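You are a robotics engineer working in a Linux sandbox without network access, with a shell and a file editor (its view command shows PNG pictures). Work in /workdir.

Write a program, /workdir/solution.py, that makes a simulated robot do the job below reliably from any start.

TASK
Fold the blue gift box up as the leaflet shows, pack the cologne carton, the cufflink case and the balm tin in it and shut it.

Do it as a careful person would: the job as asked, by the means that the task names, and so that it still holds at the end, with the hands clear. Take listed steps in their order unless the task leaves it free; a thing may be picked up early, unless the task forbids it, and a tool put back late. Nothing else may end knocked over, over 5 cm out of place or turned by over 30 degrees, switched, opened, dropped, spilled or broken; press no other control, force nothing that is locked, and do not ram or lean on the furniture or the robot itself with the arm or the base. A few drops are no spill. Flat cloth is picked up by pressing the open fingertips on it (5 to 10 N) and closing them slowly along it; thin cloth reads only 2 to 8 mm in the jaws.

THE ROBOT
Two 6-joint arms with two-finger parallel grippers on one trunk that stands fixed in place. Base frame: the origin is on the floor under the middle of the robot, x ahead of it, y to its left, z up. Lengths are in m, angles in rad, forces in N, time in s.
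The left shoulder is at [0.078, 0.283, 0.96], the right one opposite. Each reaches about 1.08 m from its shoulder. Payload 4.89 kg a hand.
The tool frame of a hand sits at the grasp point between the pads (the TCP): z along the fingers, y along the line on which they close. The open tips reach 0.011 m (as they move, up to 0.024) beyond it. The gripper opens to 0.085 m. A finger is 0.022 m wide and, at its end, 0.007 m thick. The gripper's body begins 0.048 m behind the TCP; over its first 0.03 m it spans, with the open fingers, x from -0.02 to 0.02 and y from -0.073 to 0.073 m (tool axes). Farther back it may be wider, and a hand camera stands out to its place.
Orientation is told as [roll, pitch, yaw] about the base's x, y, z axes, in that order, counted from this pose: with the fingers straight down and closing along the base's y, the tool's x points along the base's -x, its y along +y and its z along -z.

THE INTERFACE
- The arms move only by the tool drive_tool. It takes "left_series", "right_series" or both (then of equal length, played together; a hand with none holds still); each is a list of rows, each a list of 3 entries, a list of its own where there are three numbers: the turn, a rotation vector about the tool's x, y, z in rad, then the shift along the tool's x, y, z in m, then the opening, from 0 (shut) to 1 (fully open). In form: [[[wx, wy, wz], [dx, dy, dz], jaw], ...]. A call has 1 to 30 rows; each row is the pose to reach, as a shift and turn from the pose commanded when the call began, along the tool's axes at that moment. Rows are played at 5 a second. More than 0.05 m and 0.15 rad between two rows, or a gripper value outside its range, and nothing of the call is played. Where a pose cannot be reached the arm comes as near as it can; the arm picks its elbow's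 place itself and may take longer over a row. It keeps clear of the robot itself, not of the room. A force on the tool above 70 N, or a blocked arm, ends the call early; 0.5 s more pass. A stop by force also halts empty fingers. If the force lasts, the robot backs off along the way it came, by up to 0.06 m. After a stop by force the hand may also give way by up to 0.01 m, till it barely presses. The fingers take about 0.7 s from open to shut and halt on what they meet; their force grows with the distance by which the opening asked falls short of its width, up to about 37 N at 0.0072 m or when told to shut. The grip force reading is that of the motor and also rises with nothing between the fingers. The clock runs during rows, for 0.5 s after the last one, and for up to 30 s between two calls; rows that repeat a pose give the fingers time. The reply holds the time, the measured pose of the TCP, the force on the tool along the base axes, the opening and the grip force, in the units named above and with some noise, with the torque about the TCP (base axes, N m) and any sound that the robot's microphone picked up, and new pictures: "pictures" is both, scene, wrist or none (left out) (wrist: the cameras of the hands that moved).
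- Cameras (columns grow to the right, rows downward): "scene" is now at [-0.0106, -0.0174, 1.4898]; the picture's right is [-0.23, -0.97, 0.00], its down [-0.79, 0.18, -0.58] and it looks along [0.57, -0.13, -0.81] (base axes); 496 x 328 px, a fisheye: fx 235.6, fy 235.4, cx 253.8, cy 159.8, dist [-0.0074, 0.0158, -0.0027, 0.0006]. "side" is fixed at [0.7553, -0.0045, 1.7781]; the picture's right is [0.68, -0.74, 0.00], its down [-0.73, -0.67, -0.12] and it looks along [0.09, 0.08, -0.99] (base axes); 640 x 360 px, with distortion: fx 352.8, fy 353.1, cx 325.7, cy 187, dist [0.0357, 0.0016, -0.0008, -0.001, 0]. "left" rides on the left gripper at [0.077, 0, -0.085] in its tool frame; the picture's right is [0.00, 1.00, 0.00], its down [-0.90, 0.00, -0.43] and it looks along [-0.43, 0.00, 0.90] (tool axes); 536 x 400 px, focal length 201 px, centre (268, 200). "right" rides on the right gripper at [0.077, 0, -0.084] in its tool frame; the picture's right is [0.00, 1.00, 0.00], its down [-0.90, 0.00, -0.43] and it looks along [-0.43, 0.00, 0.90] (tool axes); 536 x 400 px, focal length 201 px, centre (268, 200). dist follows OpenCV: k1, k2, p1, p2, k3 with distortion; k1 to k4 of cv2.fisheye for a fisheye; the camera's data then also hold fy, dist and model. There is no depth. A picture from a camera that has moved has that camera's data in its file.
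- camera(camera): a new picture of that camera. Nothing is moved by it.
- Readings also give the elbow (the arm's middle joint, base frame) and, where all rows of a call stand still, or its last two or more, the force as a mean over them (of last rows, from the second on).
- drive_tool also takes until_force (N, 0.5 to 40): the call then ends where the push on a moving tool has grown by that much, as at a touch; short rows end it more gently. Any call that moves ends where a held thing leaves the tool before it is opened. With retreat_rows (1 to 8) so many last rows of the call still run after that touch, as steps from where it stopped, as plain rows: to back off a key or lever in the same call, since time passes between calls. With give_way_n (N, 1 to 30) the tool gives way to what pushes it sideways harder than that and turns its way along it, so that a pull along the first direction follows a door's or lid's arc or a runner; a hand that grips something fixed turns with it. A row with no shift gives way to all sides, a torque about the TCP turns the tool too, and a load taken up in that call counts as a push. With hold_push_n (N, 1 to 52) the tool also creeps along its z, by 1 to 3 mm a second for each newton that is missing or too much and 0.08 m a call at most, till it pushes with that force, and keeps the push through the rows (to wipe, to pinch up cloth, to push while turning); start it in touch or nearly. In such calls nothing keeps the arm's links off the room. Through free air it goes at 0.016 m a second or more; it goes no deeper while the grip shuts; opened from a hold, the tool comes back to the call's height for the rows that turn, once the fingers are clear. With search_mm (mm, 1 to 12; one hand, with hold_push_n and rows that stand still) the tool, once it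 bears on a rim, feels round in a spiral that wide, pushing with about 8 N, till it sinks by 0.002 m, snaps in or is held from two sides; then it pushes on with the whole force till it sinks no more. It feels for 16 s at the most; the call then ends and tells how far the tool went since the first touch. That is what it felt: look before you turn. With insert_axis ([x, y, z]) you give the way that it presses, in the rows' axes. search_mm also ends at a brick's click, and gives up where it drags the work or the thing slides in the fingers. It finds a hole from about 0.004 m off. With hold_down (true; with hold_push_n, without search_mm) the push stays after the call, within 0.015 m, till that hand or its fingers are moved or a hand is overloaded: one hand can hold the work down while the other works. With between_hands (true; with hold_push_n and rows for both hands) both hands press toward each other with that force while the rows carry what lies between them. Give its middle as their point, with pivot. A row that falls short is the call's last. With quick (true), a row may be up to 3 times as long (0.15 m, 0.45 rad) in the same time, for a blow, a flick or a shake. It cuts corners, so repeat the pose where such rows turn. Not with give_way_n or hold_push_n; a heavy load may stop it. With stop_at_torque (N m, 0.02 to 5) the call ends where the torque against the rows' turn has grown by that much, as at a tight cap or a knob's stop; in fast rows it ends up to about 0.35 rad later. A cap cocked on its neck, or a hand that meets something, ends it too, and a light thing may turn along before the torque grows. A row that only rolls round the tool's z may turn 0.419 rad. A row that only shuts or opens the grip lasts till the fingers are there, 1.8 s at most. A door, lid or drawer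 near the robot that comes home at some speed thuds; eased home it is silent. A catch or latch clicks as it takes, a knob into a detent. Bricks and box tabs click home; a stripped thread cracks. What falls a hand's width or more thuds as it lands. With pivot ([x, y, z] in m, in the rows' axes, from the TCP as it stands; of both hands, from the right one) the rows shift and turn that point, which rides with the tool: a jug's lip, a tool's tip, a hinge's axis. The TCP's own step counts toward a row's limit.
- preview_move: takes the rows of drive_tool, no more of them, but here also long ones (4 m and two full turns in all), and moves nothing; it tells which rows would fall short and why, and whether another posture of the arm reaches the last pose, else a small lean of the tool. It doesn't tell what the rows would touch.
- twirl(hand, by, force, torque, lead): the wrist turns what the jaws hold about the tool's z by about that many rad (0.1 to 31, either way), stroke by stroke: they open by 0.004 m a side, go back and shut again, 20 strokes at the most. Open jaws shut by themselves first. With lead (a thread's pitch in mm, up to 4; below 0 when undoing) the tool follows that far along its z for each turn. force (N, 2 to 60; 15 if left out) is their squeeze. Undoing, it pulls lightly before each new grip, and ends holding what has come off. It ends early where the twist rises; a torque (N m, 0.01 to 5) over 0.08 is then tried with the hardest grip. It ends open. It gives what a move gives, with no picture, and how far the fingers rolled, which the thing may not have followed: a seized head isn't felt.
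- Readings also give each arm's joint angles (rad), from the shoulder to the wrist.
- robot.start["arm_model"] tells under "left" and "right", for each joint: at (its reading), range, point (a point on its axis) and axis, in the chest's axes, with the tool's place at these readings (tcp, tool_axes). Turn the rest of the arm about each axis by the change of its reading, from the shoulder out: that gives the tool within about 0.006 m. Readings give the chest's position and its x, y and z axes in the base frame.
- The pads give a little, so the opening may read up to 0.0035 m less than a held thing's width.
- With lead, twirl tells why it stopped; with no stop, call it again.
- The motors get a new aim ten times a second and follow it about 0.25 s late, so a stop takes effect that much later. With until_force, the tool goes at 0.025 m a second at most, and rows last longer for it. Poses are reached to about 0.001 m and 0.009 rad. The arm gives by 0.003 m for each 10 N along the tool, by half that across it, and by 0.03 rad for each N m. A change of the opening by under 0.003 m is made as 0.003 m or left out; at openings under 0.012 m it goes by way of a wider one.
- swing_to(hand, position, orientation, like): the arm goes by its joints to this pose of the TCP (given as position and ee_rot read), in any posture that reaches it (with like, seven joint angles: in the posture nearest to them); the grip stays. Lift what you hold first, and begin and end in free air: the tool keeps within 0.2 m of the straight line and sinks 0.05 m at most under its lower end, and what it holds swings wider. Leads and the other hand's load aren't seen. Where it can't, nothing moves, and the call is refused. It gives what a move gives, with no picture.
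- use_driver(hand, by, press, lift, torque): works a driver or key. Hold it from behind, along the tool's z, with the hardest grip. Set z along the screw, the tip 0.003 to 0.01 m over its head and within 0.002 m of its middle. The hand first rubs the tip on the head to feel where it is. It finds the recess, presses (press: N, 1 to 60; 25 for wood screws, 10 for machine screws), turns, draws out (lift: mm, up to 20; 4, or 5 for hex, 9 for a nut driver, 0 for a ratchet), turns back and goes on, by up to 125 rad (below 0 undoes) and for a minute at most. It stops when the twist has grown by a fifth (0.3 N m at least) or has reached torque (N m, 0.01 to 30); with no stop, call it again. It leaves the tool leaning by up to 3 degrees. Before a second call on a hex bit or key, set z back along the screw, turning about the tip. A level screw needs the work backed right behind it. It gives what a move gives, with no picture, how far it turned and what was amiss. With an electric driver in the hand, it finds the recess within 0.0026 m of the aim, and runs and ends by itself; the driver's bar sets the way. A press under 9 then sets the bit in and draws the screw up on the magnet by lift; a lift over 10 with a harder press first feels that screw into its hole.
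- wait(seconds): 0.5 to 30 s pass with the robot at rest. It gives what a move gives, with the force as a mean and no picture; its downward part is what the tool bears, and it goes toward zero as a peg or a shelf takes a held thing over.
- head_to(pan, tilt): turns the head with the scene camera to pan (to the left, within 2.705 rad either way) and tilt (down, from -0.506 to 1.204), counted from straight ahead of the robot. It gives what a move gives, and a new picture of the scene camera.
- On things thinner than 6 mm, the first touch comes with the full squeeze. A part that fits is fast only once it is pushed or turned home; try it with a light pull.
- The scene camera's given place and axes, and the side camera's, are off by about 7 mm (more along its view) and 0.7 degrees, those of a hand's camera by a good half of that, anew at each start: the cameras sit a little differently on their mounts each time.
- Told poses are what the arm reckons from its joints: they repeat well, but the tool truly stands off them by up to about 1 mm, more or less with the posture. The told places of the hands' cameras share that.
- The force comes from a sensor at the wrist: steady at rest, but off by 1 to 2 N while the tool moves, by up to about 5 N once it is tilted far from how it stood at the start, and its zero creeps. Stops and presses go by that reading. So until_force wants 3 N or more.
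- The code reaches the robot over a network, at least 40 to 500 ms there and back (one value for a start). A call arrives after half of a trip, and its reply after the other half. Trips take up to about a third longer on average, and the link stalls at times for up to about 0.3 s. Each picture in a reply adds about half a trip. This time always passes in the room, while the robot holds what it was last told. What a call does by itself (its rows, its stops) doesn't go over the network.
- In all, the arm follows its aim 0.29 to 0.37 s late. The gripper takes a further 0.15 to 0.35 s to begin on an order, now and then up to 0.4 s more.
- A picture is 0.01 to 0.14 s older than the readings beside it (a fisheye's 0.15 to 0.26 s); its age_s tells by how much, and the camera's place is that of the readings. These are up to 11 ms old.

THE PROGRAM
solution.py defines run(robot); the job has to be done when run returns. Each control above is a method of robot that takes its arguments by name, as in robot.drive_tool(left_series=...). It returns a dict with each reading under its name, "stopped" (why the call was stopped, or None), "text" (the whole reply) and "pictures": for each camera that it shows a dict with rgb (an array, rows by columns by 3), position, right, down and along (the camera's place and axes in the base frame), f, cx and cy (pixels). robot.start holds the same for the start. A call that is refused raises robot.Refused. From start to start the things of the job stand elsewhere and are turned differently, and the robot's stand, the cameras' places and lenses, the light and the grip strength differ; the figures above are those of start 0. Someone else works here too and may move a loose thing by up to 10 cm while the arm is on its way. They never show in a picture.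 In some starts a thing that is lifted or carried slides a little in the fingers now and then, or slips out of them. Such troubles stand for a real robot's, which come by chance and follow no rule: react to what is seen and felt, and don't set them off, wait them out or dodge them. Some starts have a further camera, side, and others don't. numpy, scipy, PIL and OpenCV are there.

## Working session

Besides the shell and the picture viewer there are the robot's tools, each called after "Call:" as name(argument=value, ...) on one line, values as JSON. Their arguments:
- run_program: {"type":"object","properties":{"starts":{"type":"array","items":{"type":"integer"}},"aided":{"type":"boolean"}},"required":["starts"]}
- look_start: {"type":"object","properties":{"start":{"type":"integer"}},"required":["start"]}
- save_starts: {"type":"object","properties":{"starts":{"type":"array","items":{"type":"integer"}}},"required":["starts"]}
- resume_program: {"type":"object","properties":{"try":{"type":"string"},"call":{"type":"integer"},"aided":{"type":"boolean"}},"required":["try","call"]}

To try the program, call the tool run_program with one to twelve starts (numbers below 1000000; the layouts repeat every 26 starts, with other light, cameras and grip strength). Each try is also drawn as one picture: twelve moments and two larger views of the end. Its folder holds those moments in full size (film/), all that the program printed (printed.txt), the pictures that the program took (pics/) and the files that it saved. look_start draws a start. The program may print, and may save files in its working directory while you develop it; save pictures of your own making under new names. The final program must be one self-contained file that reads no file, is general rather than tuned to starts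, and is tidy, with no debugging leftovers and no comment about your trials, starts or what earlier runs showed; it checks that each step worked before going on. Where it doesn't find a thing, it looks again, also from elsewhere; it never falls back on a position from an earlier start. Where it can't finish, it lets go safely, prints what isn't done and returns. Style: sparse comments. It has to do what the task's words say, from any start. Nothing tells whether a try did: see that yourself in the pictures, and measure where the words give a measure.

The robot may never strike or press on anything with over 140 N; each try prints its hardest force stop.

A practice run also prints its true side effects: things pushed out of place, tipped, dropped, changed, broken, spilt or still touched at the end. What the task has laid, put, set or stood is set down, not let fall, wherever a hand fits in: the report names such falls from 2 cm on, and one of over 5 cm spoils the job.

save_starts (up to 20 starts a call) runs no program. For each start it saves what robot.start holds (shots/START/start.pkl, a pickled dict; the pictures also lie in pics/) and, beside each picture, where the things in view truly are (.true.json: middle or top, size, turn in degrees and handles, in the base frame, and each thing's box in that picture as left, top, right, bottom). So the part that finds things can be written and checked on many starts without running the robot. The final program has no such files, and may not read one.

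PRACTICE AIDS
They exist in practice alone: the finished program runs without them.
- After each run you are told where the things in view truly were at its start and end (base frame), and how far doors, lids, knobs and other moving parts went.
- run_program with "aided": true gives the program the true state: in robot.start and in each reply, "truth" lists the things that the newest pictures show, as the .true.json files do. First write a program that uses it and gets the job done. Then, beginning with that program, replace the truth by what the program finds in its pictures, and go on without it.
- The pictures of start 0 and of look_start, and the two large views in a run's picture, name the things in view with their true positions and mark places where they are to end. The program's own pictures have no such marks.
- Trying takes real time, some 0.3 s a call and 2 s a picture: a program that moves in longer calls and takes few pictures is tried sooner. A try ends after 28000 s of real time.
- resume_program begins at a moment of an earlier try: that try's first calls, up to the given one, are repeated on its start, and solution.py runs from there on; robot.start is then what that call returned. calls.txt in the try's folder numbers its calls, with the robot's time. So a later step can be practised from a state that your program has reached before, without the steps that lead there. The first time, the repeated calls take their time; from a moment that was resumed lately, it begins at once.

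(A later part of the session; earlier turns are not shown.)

View /workdir/v/scene0.png

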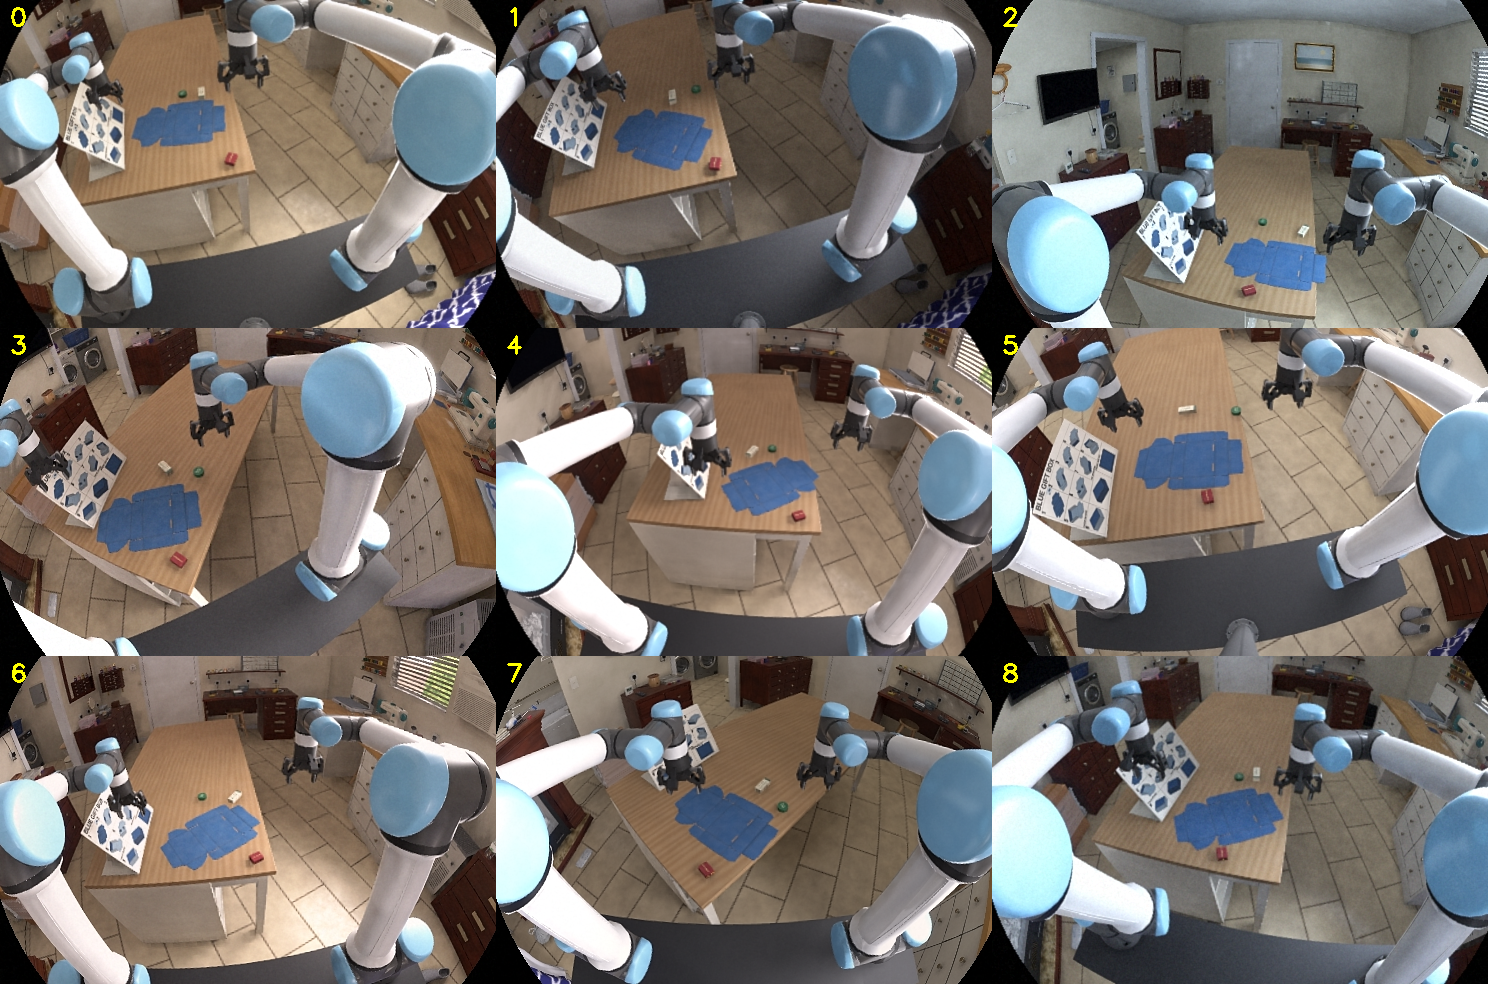

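View /workdir/v/side0.png

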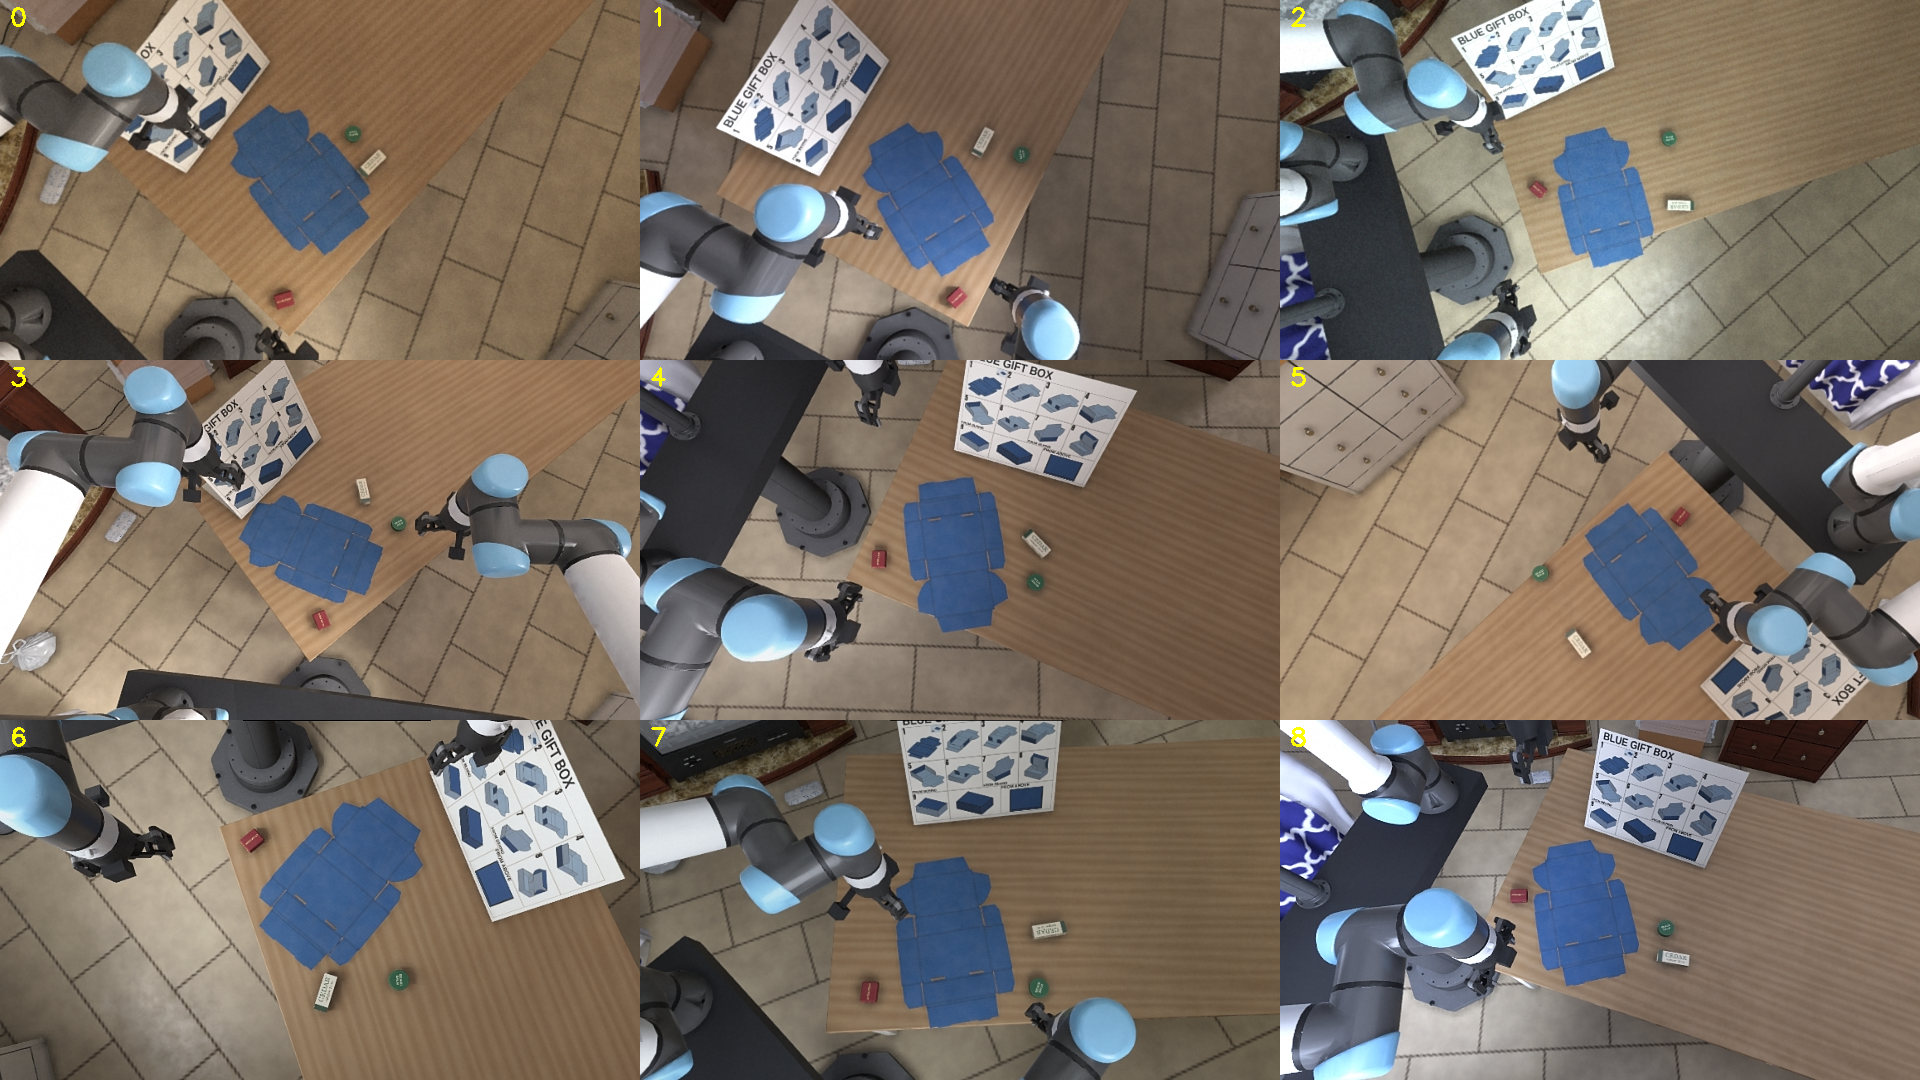

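View /workdir/v/side1.png

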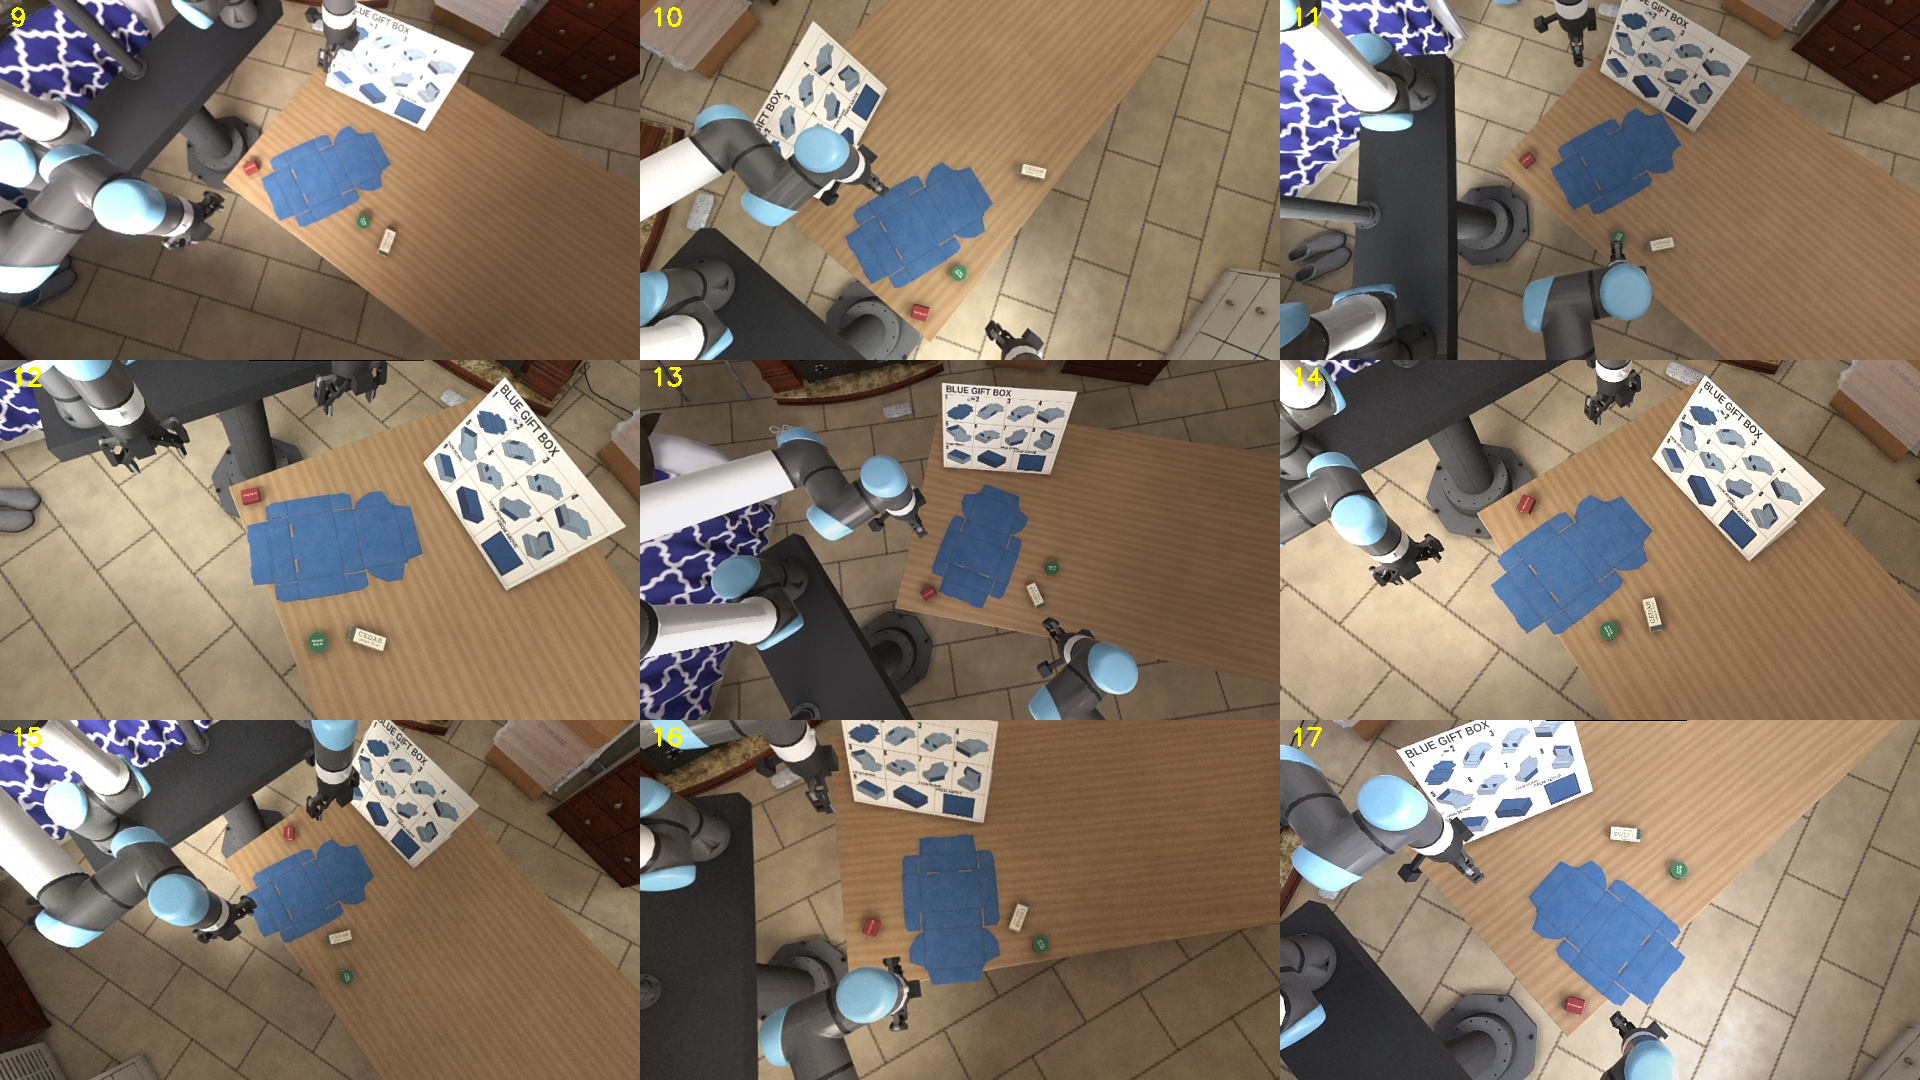

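View /workdir/v/side2.png

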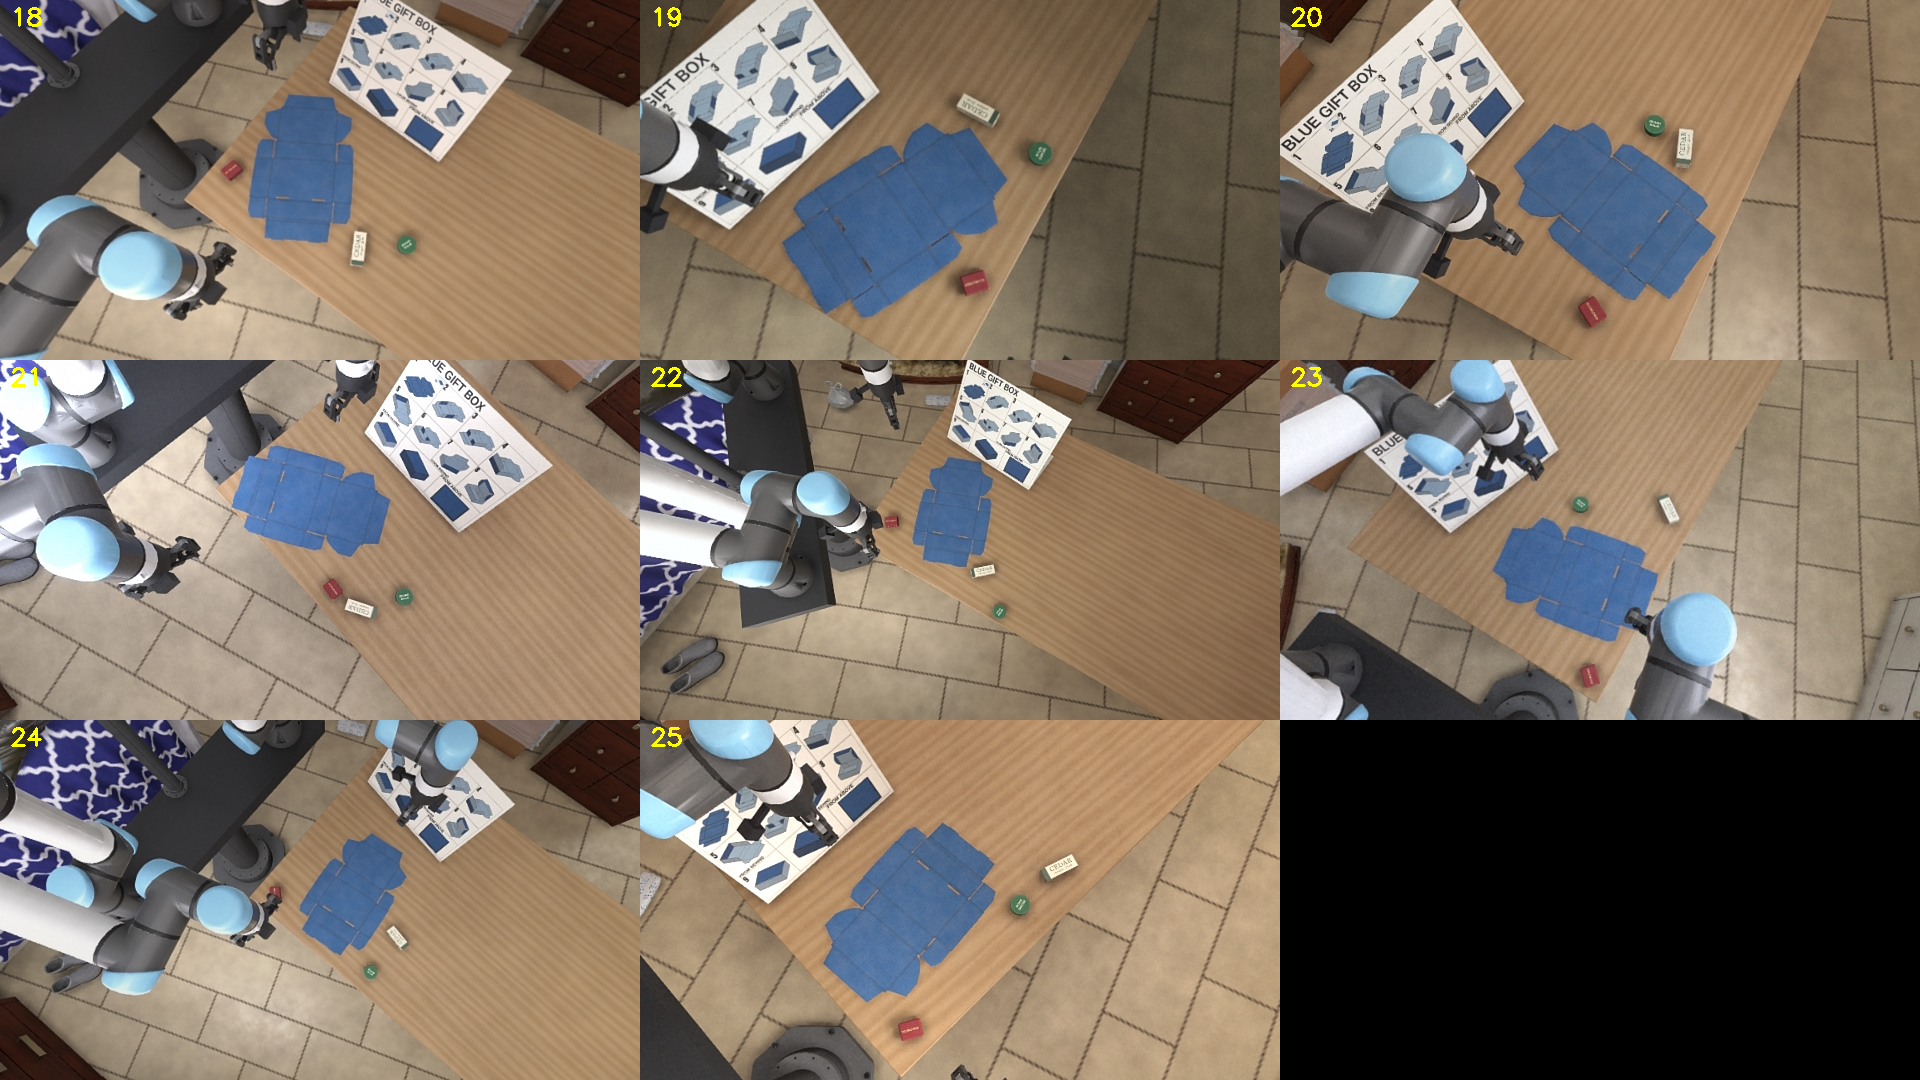

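```bash
cd /workdir; python3 - <<'E'
import pickle, json, glob, numpy as np, collections
acc=collections.defaultdict(list)
for i in range(26):
    T={}
    for f in glob.glob(f'shots/{i}/pics/*.true.json'):
        for t in json.load(open(f))['things']: T[t['name']]=t
    b=T['blue gift box']; 
    c=np.array(b['centre'])
    a=np.radians(b['yaw'])
    R=np.array([[np.cos(a),-np.sin(a),0],[np.sin(a),np.cos(a),0],[0,0,1]])
    for n,t in T.items():
        if 'pivot' in t:
            acc[n].append(np.r_[R.T@(np.array(t['centre'])-c),R.T@(np.array(t['pivot'])-c),R.T@np.array(t['axis']),R.T@(np.array(t.get('handles',[t['centre']])[0])-c),t['shut_open']])
np.set_printoptions(precision=4,suppress=True,linewidth=200)
for n,v in acc.items(): print(n,len(v),np.mean(v,0))
E
```

```text
blue gift box left lid wing 24 [-0.1065  0.1791  0.     -0.087   0.1762  0.      0.0002  1.      0.     -0.1241  0.1921  0.     90.      0.    ]
blue gift box lid flap 20 [ 0.0001  0.257   0.      0.0002  0.2349  0.      1.0005 -0.001   0.      0.0001  0.272   0.     90.      0.    ]
blue gift box lid 25 [ 0.0001  0.1763  0.     -0.      0.1171  0.      1.     -0.0004  0.      0.0001  0.1763  0.     90.      0.    ]
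blue gift box left back ear 23 [-0.1182  0.0898  0.     -0.1187  0.0605  0.      0.9997  0.0005  0.     -0.1075  0.1125  0.     90.      0.    ]
blue gift box back wall 24 [-0.      0.0907  0.      0.0001  0.064   0.      1.0001 -0.0008  0.     -0.      0.0907  0.     90.      0.    ]
blue gift box right lid wing 12 [ 0.1065  0.1792  0.      0.0868  0.1763  0.     -0.0004 -0.9995  0.      0.1241  0.1919  0.     90.      0.    ]
blue gift box left side 18 [-0.1182 -0.      0.     -0.0914 -0.0002  0.      0.0002  1.      0.     -0.1182 -0.      0.     90.      0.    ]
blue gift box right back ear 11 [ 0.118   0.0901  0.      0.1187  0.0607  0.      0.9989  0.0005  0.      0.1138  0.1126  0.     90.      0.    ]
blue gift box left front ear 22 [-0.1181 -0.0901  0.     -0.1187 -0.0608  0.     -1.0002  0.0004  0.     -0.1074 -0.1128  0.     90.      0.    ]
blue gift box inner wall 23 [ 0.     -0.1502  0.      0.0001 -0.124   0.     -1.0001  0.0005  0.      0.     -0.1684  0.     90.      0.    ]
blue gift box wall top 21 [-0.0001 -0.1208  0.      0.0001 -0.1172  0.     -0.9996  0.0005  0.     -0.0001 -0.1208  0.     90.      0.    ]
blue gift box right front ear 15 [ 0.1182 -0.0899  0.      0.1187 -0.0605  0.     -0.9999 -0.0026  0.      0.1138 -0.1125  0.     90.      0.    ]
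blue gift box front wall 20 [-0.0001 -0.0908  0.     -0.     -0.0641  0.     -0.9998 -0.0004  0.     -0.0001 -0.0908  0.     90.      0.    ]
blue gift box right side 11 [ 0.1182  0.      0.      0.0914  0.      0.      0.0017 -1.0002  0.      0.1182  0.      0.     90.      0.    ]
```

```bash
cd /workdir; cat > solution.py <<'E'
import numpy as np, cv2, pickle, os
from scipy.spatial.transform import Rotation as Rot, Slerp
R0=np.diag([-1.,1,-1])
def rpy(e): return Rot.from_euler('xyz',e).as_matrix()@R0
class Bot:
    def __init__(s,robot):
        s.r=robot; s.last=robot.start
        s.p={h:np.array(s.last[h+'_position']) for h in('left','right')}
        s.R={h:rpy(s.last[h+'_ee_rot']) for h in('left','right')}
        s.j={h:1. for h in s.p}
    def go(s,h,p,R=None,j=None,**k):
        p=np.array(p,float); R=s.R[h] if R is None else R; j=s.j[h] if j is None else j
        rv=Rot.from_matrix(s.R[h].T@R).as_rotvec(); d=s.R[h].T@(p-s.p[h])
        n=int(max(1,np.ceil(np.linalg.norm(d)/.04),np.ceil(np.linalg.norm(rv)/.13)))
        rows=[[(rv*i/n).tolist(),(d*i/n).tolist(),j] for i in range(1,n+1)]
        s.last=s.r.drive_tool(**{h+'_series':rows},**k)
        s.p[h]=p;s.R[h]=R;s.j[h]=j
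        print(h,p.round(3),s.last[h+'_position'],s.last['stopped'])
        return s.last
    def cam_to(s,h,pos,along,down):
        along=np.array(along,float);along/=np.linalg.norm(along)
        down=np.array(down,float);down-=along*(down@along);down/=np.linalg.norm(down)
        C=np.c_[np.cross(down,along),down,along]
        T=np.c_[[0,1,0],[-.9028,0,-.43],[-.43,0,.9028]]
        R=Rot.from_matrix(C@T.T).as_matrix()
        s.go(h,np.array(pos)-R@[.077,0,-.085],R)
        return s.r.camera(camera=h)
def run(robot):
    print(os.getcwd(), os.listdir('.'), dir(robot))
    b=Bot(robot)
    a=np.radians(8); ex=np.array([np.cos(a),np.sin(a),0]); ey=np.array([-np.sin(a),np.cos(a),0]); ez=np.array([0,0,1.])
    t=np.radians(35); up=ez*np.cos(t)+ey*np.sin(t); n=-ey*np.cos(t)+ez*np.sin(t)
    c=np.array([.794,.528,.873])
    b.go('left',[.72,.25,1.05])
    b.go('right',[.5,-.3,1.1])
    for u,v,d in[(0,0,.24),(-.11,.03,.15),(.11,.03,.15),(.11,-.05,.15),(-.11,-.05,.15)]:
        r=b.cam_to('left',c+ex*u+up*v+n*d,-n,-up)
    print(r['text'])
    b.go('left',[.72,.25,1.05])
    b.go('left',[.6,.4,1.1],R0)
    a=np.radians(-8); ex=np.array([np.cos(a),np.sin(a),0]); ey=np.array([-np.sin(a),np.cos(a),0])
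    c=np.array([.809,.103,.74])
    out=[]
    for u,v,d in[(0,.05,.26),(-.03,-.08,.15),(-.03,.05,.15),(-.03,.18,.15),(.08,-.08,.15),(.08,.05,.15),(.08,.18,.15)]:
        r=b.cam_to('right',c+ex*u+ey*v+ez*d,-ez,ex); out.append(r['pictures']['right'])
    pickle.dump(out,open('blank.pkl','wb'))
    b.go('right',[.8,.1,.9],R0,0.)
    r=b.go('right',[.8,.1,.9],R0,0.,pictures='both')
    print(r['text']); print(r.keys())
E
```

```text
(no output)
```

Call:
run_program(starts=[0], aided=true)

```text
start 0: the program ran to its end; ended at 40 s after 30 calls; force stops 0; side effects: none; picture: runs/003_start0/film.png
truly, at the start (base frame, m): blue gift box middle [0.809, 0.103, 0.741], turned -8.0 degrees; cologne carton middle [0.99, 0.021, 0.751], turned -3.0 degrees; blue gift box inside top [0.809, 0.105, 0.743], turned -8.0 degrees; cufflink case middle [0.535, -0.058, 0.751], turned -31.0 degrees; balm tin middle [1.02, 0.122, 0.75], turned 142.0 degrees; gift box leaflet middle [0.794, 0.528, 0.873], turned 8.0 degrees; blue gift box left lid wing middle [0.728, 0.295, 0.741], turned to 0.0 degrees (shut 90.0, open 0.0); blue gift box lid flap middle [0.844, 0.358, 0.741], turned to -0.0 degrees (shut 90.0, open 0.0); blue gift box lid middle [0.833, 0.278, 0.741], turned to -0.0 degrees (shut 90.0, open 0.0); blue gift box left back ear middle [0.705, 0.208, 0.741], turned to 0.0 degrees (shut 90.0, open 0.0); blue gift box back wall middle [0.822, 0.193, 0.741], turned to -0.0 degrees (shut 90.0, open 0.0); blue gift box right lid wing middle [0.939, 0.266, 0.741], turned to 0.0 degrees (shut 90.0, open 0.0); blue gift box left side middle [0.692, 0.119, 0.741], turned to -0.0 degrees (shut 90.0, open 0.0); blue gift box right back ear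 middle [0.938, 0.176, 0.741], turned to 0.0 degrees (shut 90.0, open 0.0); blue gift box left front ear middle [0.68, 0.03, 0.741], turned to -0.0 degrees (shut 90.0, open 0.0); blue gift box inner wall middle [0.789, -0.046, 0.741], turned to -0.0 degrees (shut 90.0, open 0.0)
truly, at the end (base frame, m): blue gift box middle [0.809, 0.103, 0.741], turned -8.0 degrees; cologne carton middle [0.99, 0.021, 0.751], turned -3.0 degrees; blue gift box inside top [0.809, 0.105, 0.743], turned -8.0 degrees; cufflink case middle [0.535, -0.058, 0.751], turned -31.0 degrees; balm tin middle [1.02, 0.122, 0.75], turned 142.0 degrees; blue gift box inner wall middle [0.789, -0.046, 0.741], turned to -0.0 degrees (shut 90.0, open 0.0); blue gift box wall top middle [0.793, -0.017, 0.741], turned to -0.0 degrees (shut 90.0, open 0.0); blue gift box left front ear middle [0.68, 0.03, 0.741], turned to -0.0 degrees (shut 90.0, open 0.0); blue gift box front wall middle [0.797, 0.013, 0.741], turned to -0.0 degrees (shut 90.0, open 0.0); gift box leaflet middle [0.794, 0.528, 0.873], turned 8.0 degrees; blue gift box right front ear middle [0.914, -0.002, 0.741], turned to -0.0 degrees (shut 90.0, open 0.0); blue gift box left side middle [0.692, 0.119, 0.741], turned to -0.0 degrees (shut 90.0, open 0.0); blue gift box left lid wing middle [0.728, 0.295, 0.741], turned to 0.0 degrees (shut 90.0, open 0.0)
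truly, parts that move: blue gift box left lid wing turns from 90 (shut) to 0 (open) degrees: 0 at the start, 0 to 0 on the way, 0 at the end; blue gift box lid flap turns from 90 (shut) to 0 (open) degrees: -0 at the start, -0 to -0 on the way, -0 at the end; blue gift box lid turns from 90 (shut) to 0 (open) degrees: -0 at the start, -0 to -0 on the way, -0 at the end; blue gift box left back ear turns from 90 (shut) to 0 (open) degrees: 0 at the start, 0 to 0 on the way, 0 at the end; blue gift box back wall turns from 90 (shut) to 0 (open) degrees: -0 at the start, -0 to -0 on the way, -0 at the end; blue gift box right lid wing turns from 90 (shut) to 0 (open) degrees: 0 at the start, 0 to 0 on the way, 0 at the end; blue gift box left side turns from 90 (shut) to 0 (open) degrees: -0 at the start, -0 to -0 on the way, -0 at the end; blue gift box right back ear turns from 90 (shut) to 0 (open) degrees: 0 at the start, 0 to 0 on the way, 0 at the end
_repr__', '__setattr__', '__sizeof__', '__static_attributes__', '__str__', '__subclasshook__', '__weakref__', '_answer', '_n', 'start']
left [0.72 0.25 1.05] [0.72, 0.2497, 1.05] None
right [ 0.5 -0.3  1.1] [0.4991, -0.3003, 1.1002] None
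left [0.811 0.404 0.921] [0.8118, 0.4034, 0.9208] None
left [0.69  0.478 0.894] [0.6908, 0.4782, 0.8936] None
left [0.908 0.509 0.894] [0.9078, 0.5084, 0.8943] None
left [0.914 0.464 0.828] [0.9102, 0.4864, 0.8604] None
left [0.696 0.433 0.828] [0.6918, 0.4578, 0.8605] None
taken
left [0.72 0.25 1.05] [0.7134, 0.2753, 1.0827] None
left [0.6 0.4 1.1] [0.5948, 0.4273, 1.1324] None
right [0.849 0.148 0.89 ] [0.7544, 0.0287, 0.945] None
right [0.801 0.023 0.78 ] [0.7247, -0.099, 0.8312] None
right [0.819 0.152 0.78 ] [0.7375, 0.031, 0.8327] None
right [0.837 0.281 0.78 ] [0.7446, 0.0971, 0.833] None
right [0.91  0.008 0.78 ] [0.8254, -0.1724, 0.8436] None
right [0.928 0.137 0.78 ] [0.8337, -0.0806, 0.8444] None
right [0.946 0.266 0.78 ] [0.8333, -0.077, 0.8446] None
right [0.8 0.1 0.9] [0.6779, -0.2476, 0.9445] None
right [0.8 0.1 0.9] [0.6781, -0.2472, 0.9442] None
time_s: 40.3
left_position: [0.5945, 0.4274, 1.1324]
left_ee_rot: [-0.002, -0.001, -0.011]
left_contact_force: [0.4, -0.1, 0.4]
left_mean force: [0.31, -0.03, 0.24]
left_torque: [0.03, 0.07, -0.01]
left_grip_width: 0.0853
left_finger_force: 0.1
left_joint angles: [-0.269, 0.059, 0.0, 1.538, 1.597, 1.569, -0.279]
left_elbow: [0.086, 0.4201, 1.384]
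right_position: [0.6781, -0.2472, 0.9442]
right_ee_rot: [-0.002, -0.129, 0.035]
right_contact_force: [0.0, 1.2, -0.3]
right_mean force: [-0.11, 1.05, -0.12]
right_torque: [-0.17, 0.01, -0.02]
right_grip_width: 0.0
right_finger_force: 29.9
right_joint angles: [0.065, 0.367, 0.0, 1.698, 2.192, 1.576, 0.03]
right_elbow: [0.2109, -0.403, 1.357]
right joints allow a turn about the tool's z of: [2.967, -2.967]
chest position: [0.0001, 0.0, 0.96]
chest axes: [[1.0, 0.0, 0.0], [0.0, 1.0, 0.0], [0.0, 0.0, 1.0]]
head pan, tilt: [-0.227, 0.949]
dict_keys(['stopped', 'text', 'time_s', 'left_position', 'left_ee_rot', 'left_contact_force', 'left_mean force', 'left_torque', 'left_grip_width', 'left_finger_force', 'left_joint angles', 'left_elbow', 'right_position', 'right_ee_rot', 'right_contact_force', 'right_mean force', 'right_torque', 'right_grip_width', 'right_finger_force', 'right_joint angles', 'right_elbow', "right joints allow a turn about the tool's z of", 'chest position', 'chest axes', 'head pan, tilt', 'truth', 'pictures'])
```

```bash
cd /workdir; ls -R runs/003_start0; cat runs/003_start0/calls.txt | cut -c1-400; head -c 1500 runs/003_start0/printed.txt
```

```text
runs/003_start0:
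blank.pkl
calls.txt
film
film.png
pics
printed.txt
solution.py

runs/003_start0/film:
00_0s.png
01_7s.png
02_7s.png
03_13s.png
04_22s.png
05_27s.png
06_27s.png
07_34s.png
08_39s.png
09_40s.png
10_40s.png
11_40s.png

runs/003_start0/pics:
000_left.json
000_left.png
000_right.json
000_right.png
000_scene.json
000_scene.png
000_side.json
000_side.png
005_left.json
005_left.png
007_left.json
007_left.png
009_left.json
009_left.png
012_left.json
012_left.png
014_left.json
014_left.png
019_right.json
019_right.png
022_right.json
022_right.png
024_right.json
024_right.png
026_right.json
026_right.png
029_right.json
029_right.png
031_right.json
031_right.png
033_right.json
033_right.png
036_right.json
036_right.png
036_scene.json
036_scene.png
1 1.5 s drive_tool
2 3.2 s drive_tool
3 6.9 s drive_tool
4 7.0 s camera
5 9.4 s drive_tool
6 9.4 s camera
7 11.4 s drive_tool
8 11.4 s camera
9 12.8 s drive_tool
10 12.9 s camera
11 14.9 s drive_tool
12 15.0 s camera
13 17.3 s drive_tool
14 21.9 s drive_tool
15 25.1 s drive_tool
16 25.2 s camera
17 27.0 s drive_tool
18 27.1 s camera
19 28.6 s drive_tool
20 28.7 s camera
21 30.3 s drive_tool
22 30.3 s camera
23 33.5 s drive_tool
24 33.6 s camera
25 35.0 s drive_tool
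26 35.1 s camera
27 36.9 s drive_tool
28 37.0 s camera
29 39.4 s drive_tool
30 40.3 s drive_tool
/workdir/runs/003_start0 ['.link', 'solution.py', 'printed.txt', 'pics'] ['Refused', '__class__', '__copy__', '__deepcopy__', '__delattr__', '__dict__', '__dir__', '__doc__', '__eq__', '__firstlineno__', '__format__', '__ge__', '__getattr__', '__getattribute__', '__getstate__', '__gt__', '__hash__', '__init__', '__init_subclass__', '__le__', '__lt__', '__module__', '__ne__', '__new__', '__reduce__', '__reduce_ex__', '__repr__', '__setattr__', '__sizeof__', '__static_attributes__', '__str__', '__subclasshook__', '__weakref__', '_answer', '_n', 'start']
left [0.72 0.25 1.05] [0.72, 0.2497, 1.05] None
right [ 0.5 -0.3  1.1] [0.4991, -0.3003, 1.1002] None
left [0.811 0.404 0.921] [0.8118, 0.4034, 0.9208] None
left [0.69  0.478 0.894] [0.6908, 0.4782, 0.8936] None
left [0.908 0.509 0.894] [0.9078, 0.5084, 0.8943] None
left [0.914 0.464 0.828] [0.9102, 0.4864, 0.8604] None
left [0.696 0.433 0.828] [0.6918, 0.4578, 0.8605] None
taken
left [0.72 0.25 1.05] [0.7134, 0.2753, 1.0827] None
left [0.6 0.4 1.1] [0.5948, 0.4273, 1.1324] None
right [0.849 0.148 0.89 ] [0.7544, 0.0287, 0.945] None
right [0.801 0.023 0.78 ] [0.7247, -0.099, 0.8312] None
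right [0.819 0.152 0.78 ] [0.7375, 0.031, 0.8327] None
right [0.837 0.281 0.78 ] [0.7446, 0.0971, 0.833] None
right [0.91  0.008 0.78 ] [0.8254, -0.1724, 0.8436] None
right [0.928 0.137 0.78 ] [0.8337, -0.0806, 0.8444] None
right [0.946 0.266 0.78 ] [0.8333, -0.077, 0.8446] None
right [0.8 0.1 0.9] [0.6779, -0.2476, 0.9445] None
right [0.8 0.1 0
```

```bash
cd /workdir; python3 - <<'E'
import cv2,numpy as np
d='runs/003_start0/pics/'
ims=[cv2.resize(cv2.imread(d+f'{n}_left.png')[:320,40:500],None,fx=2,fy=2,interpolation=cv2.INTER_CUBIC) for n in('007','009','014','012')]
cv2.imwrite('v/a.png',np.vstack([np.hstack(ims[:2]),np.hstack(ims[2:])]))
E
```

```text
(no output)
```

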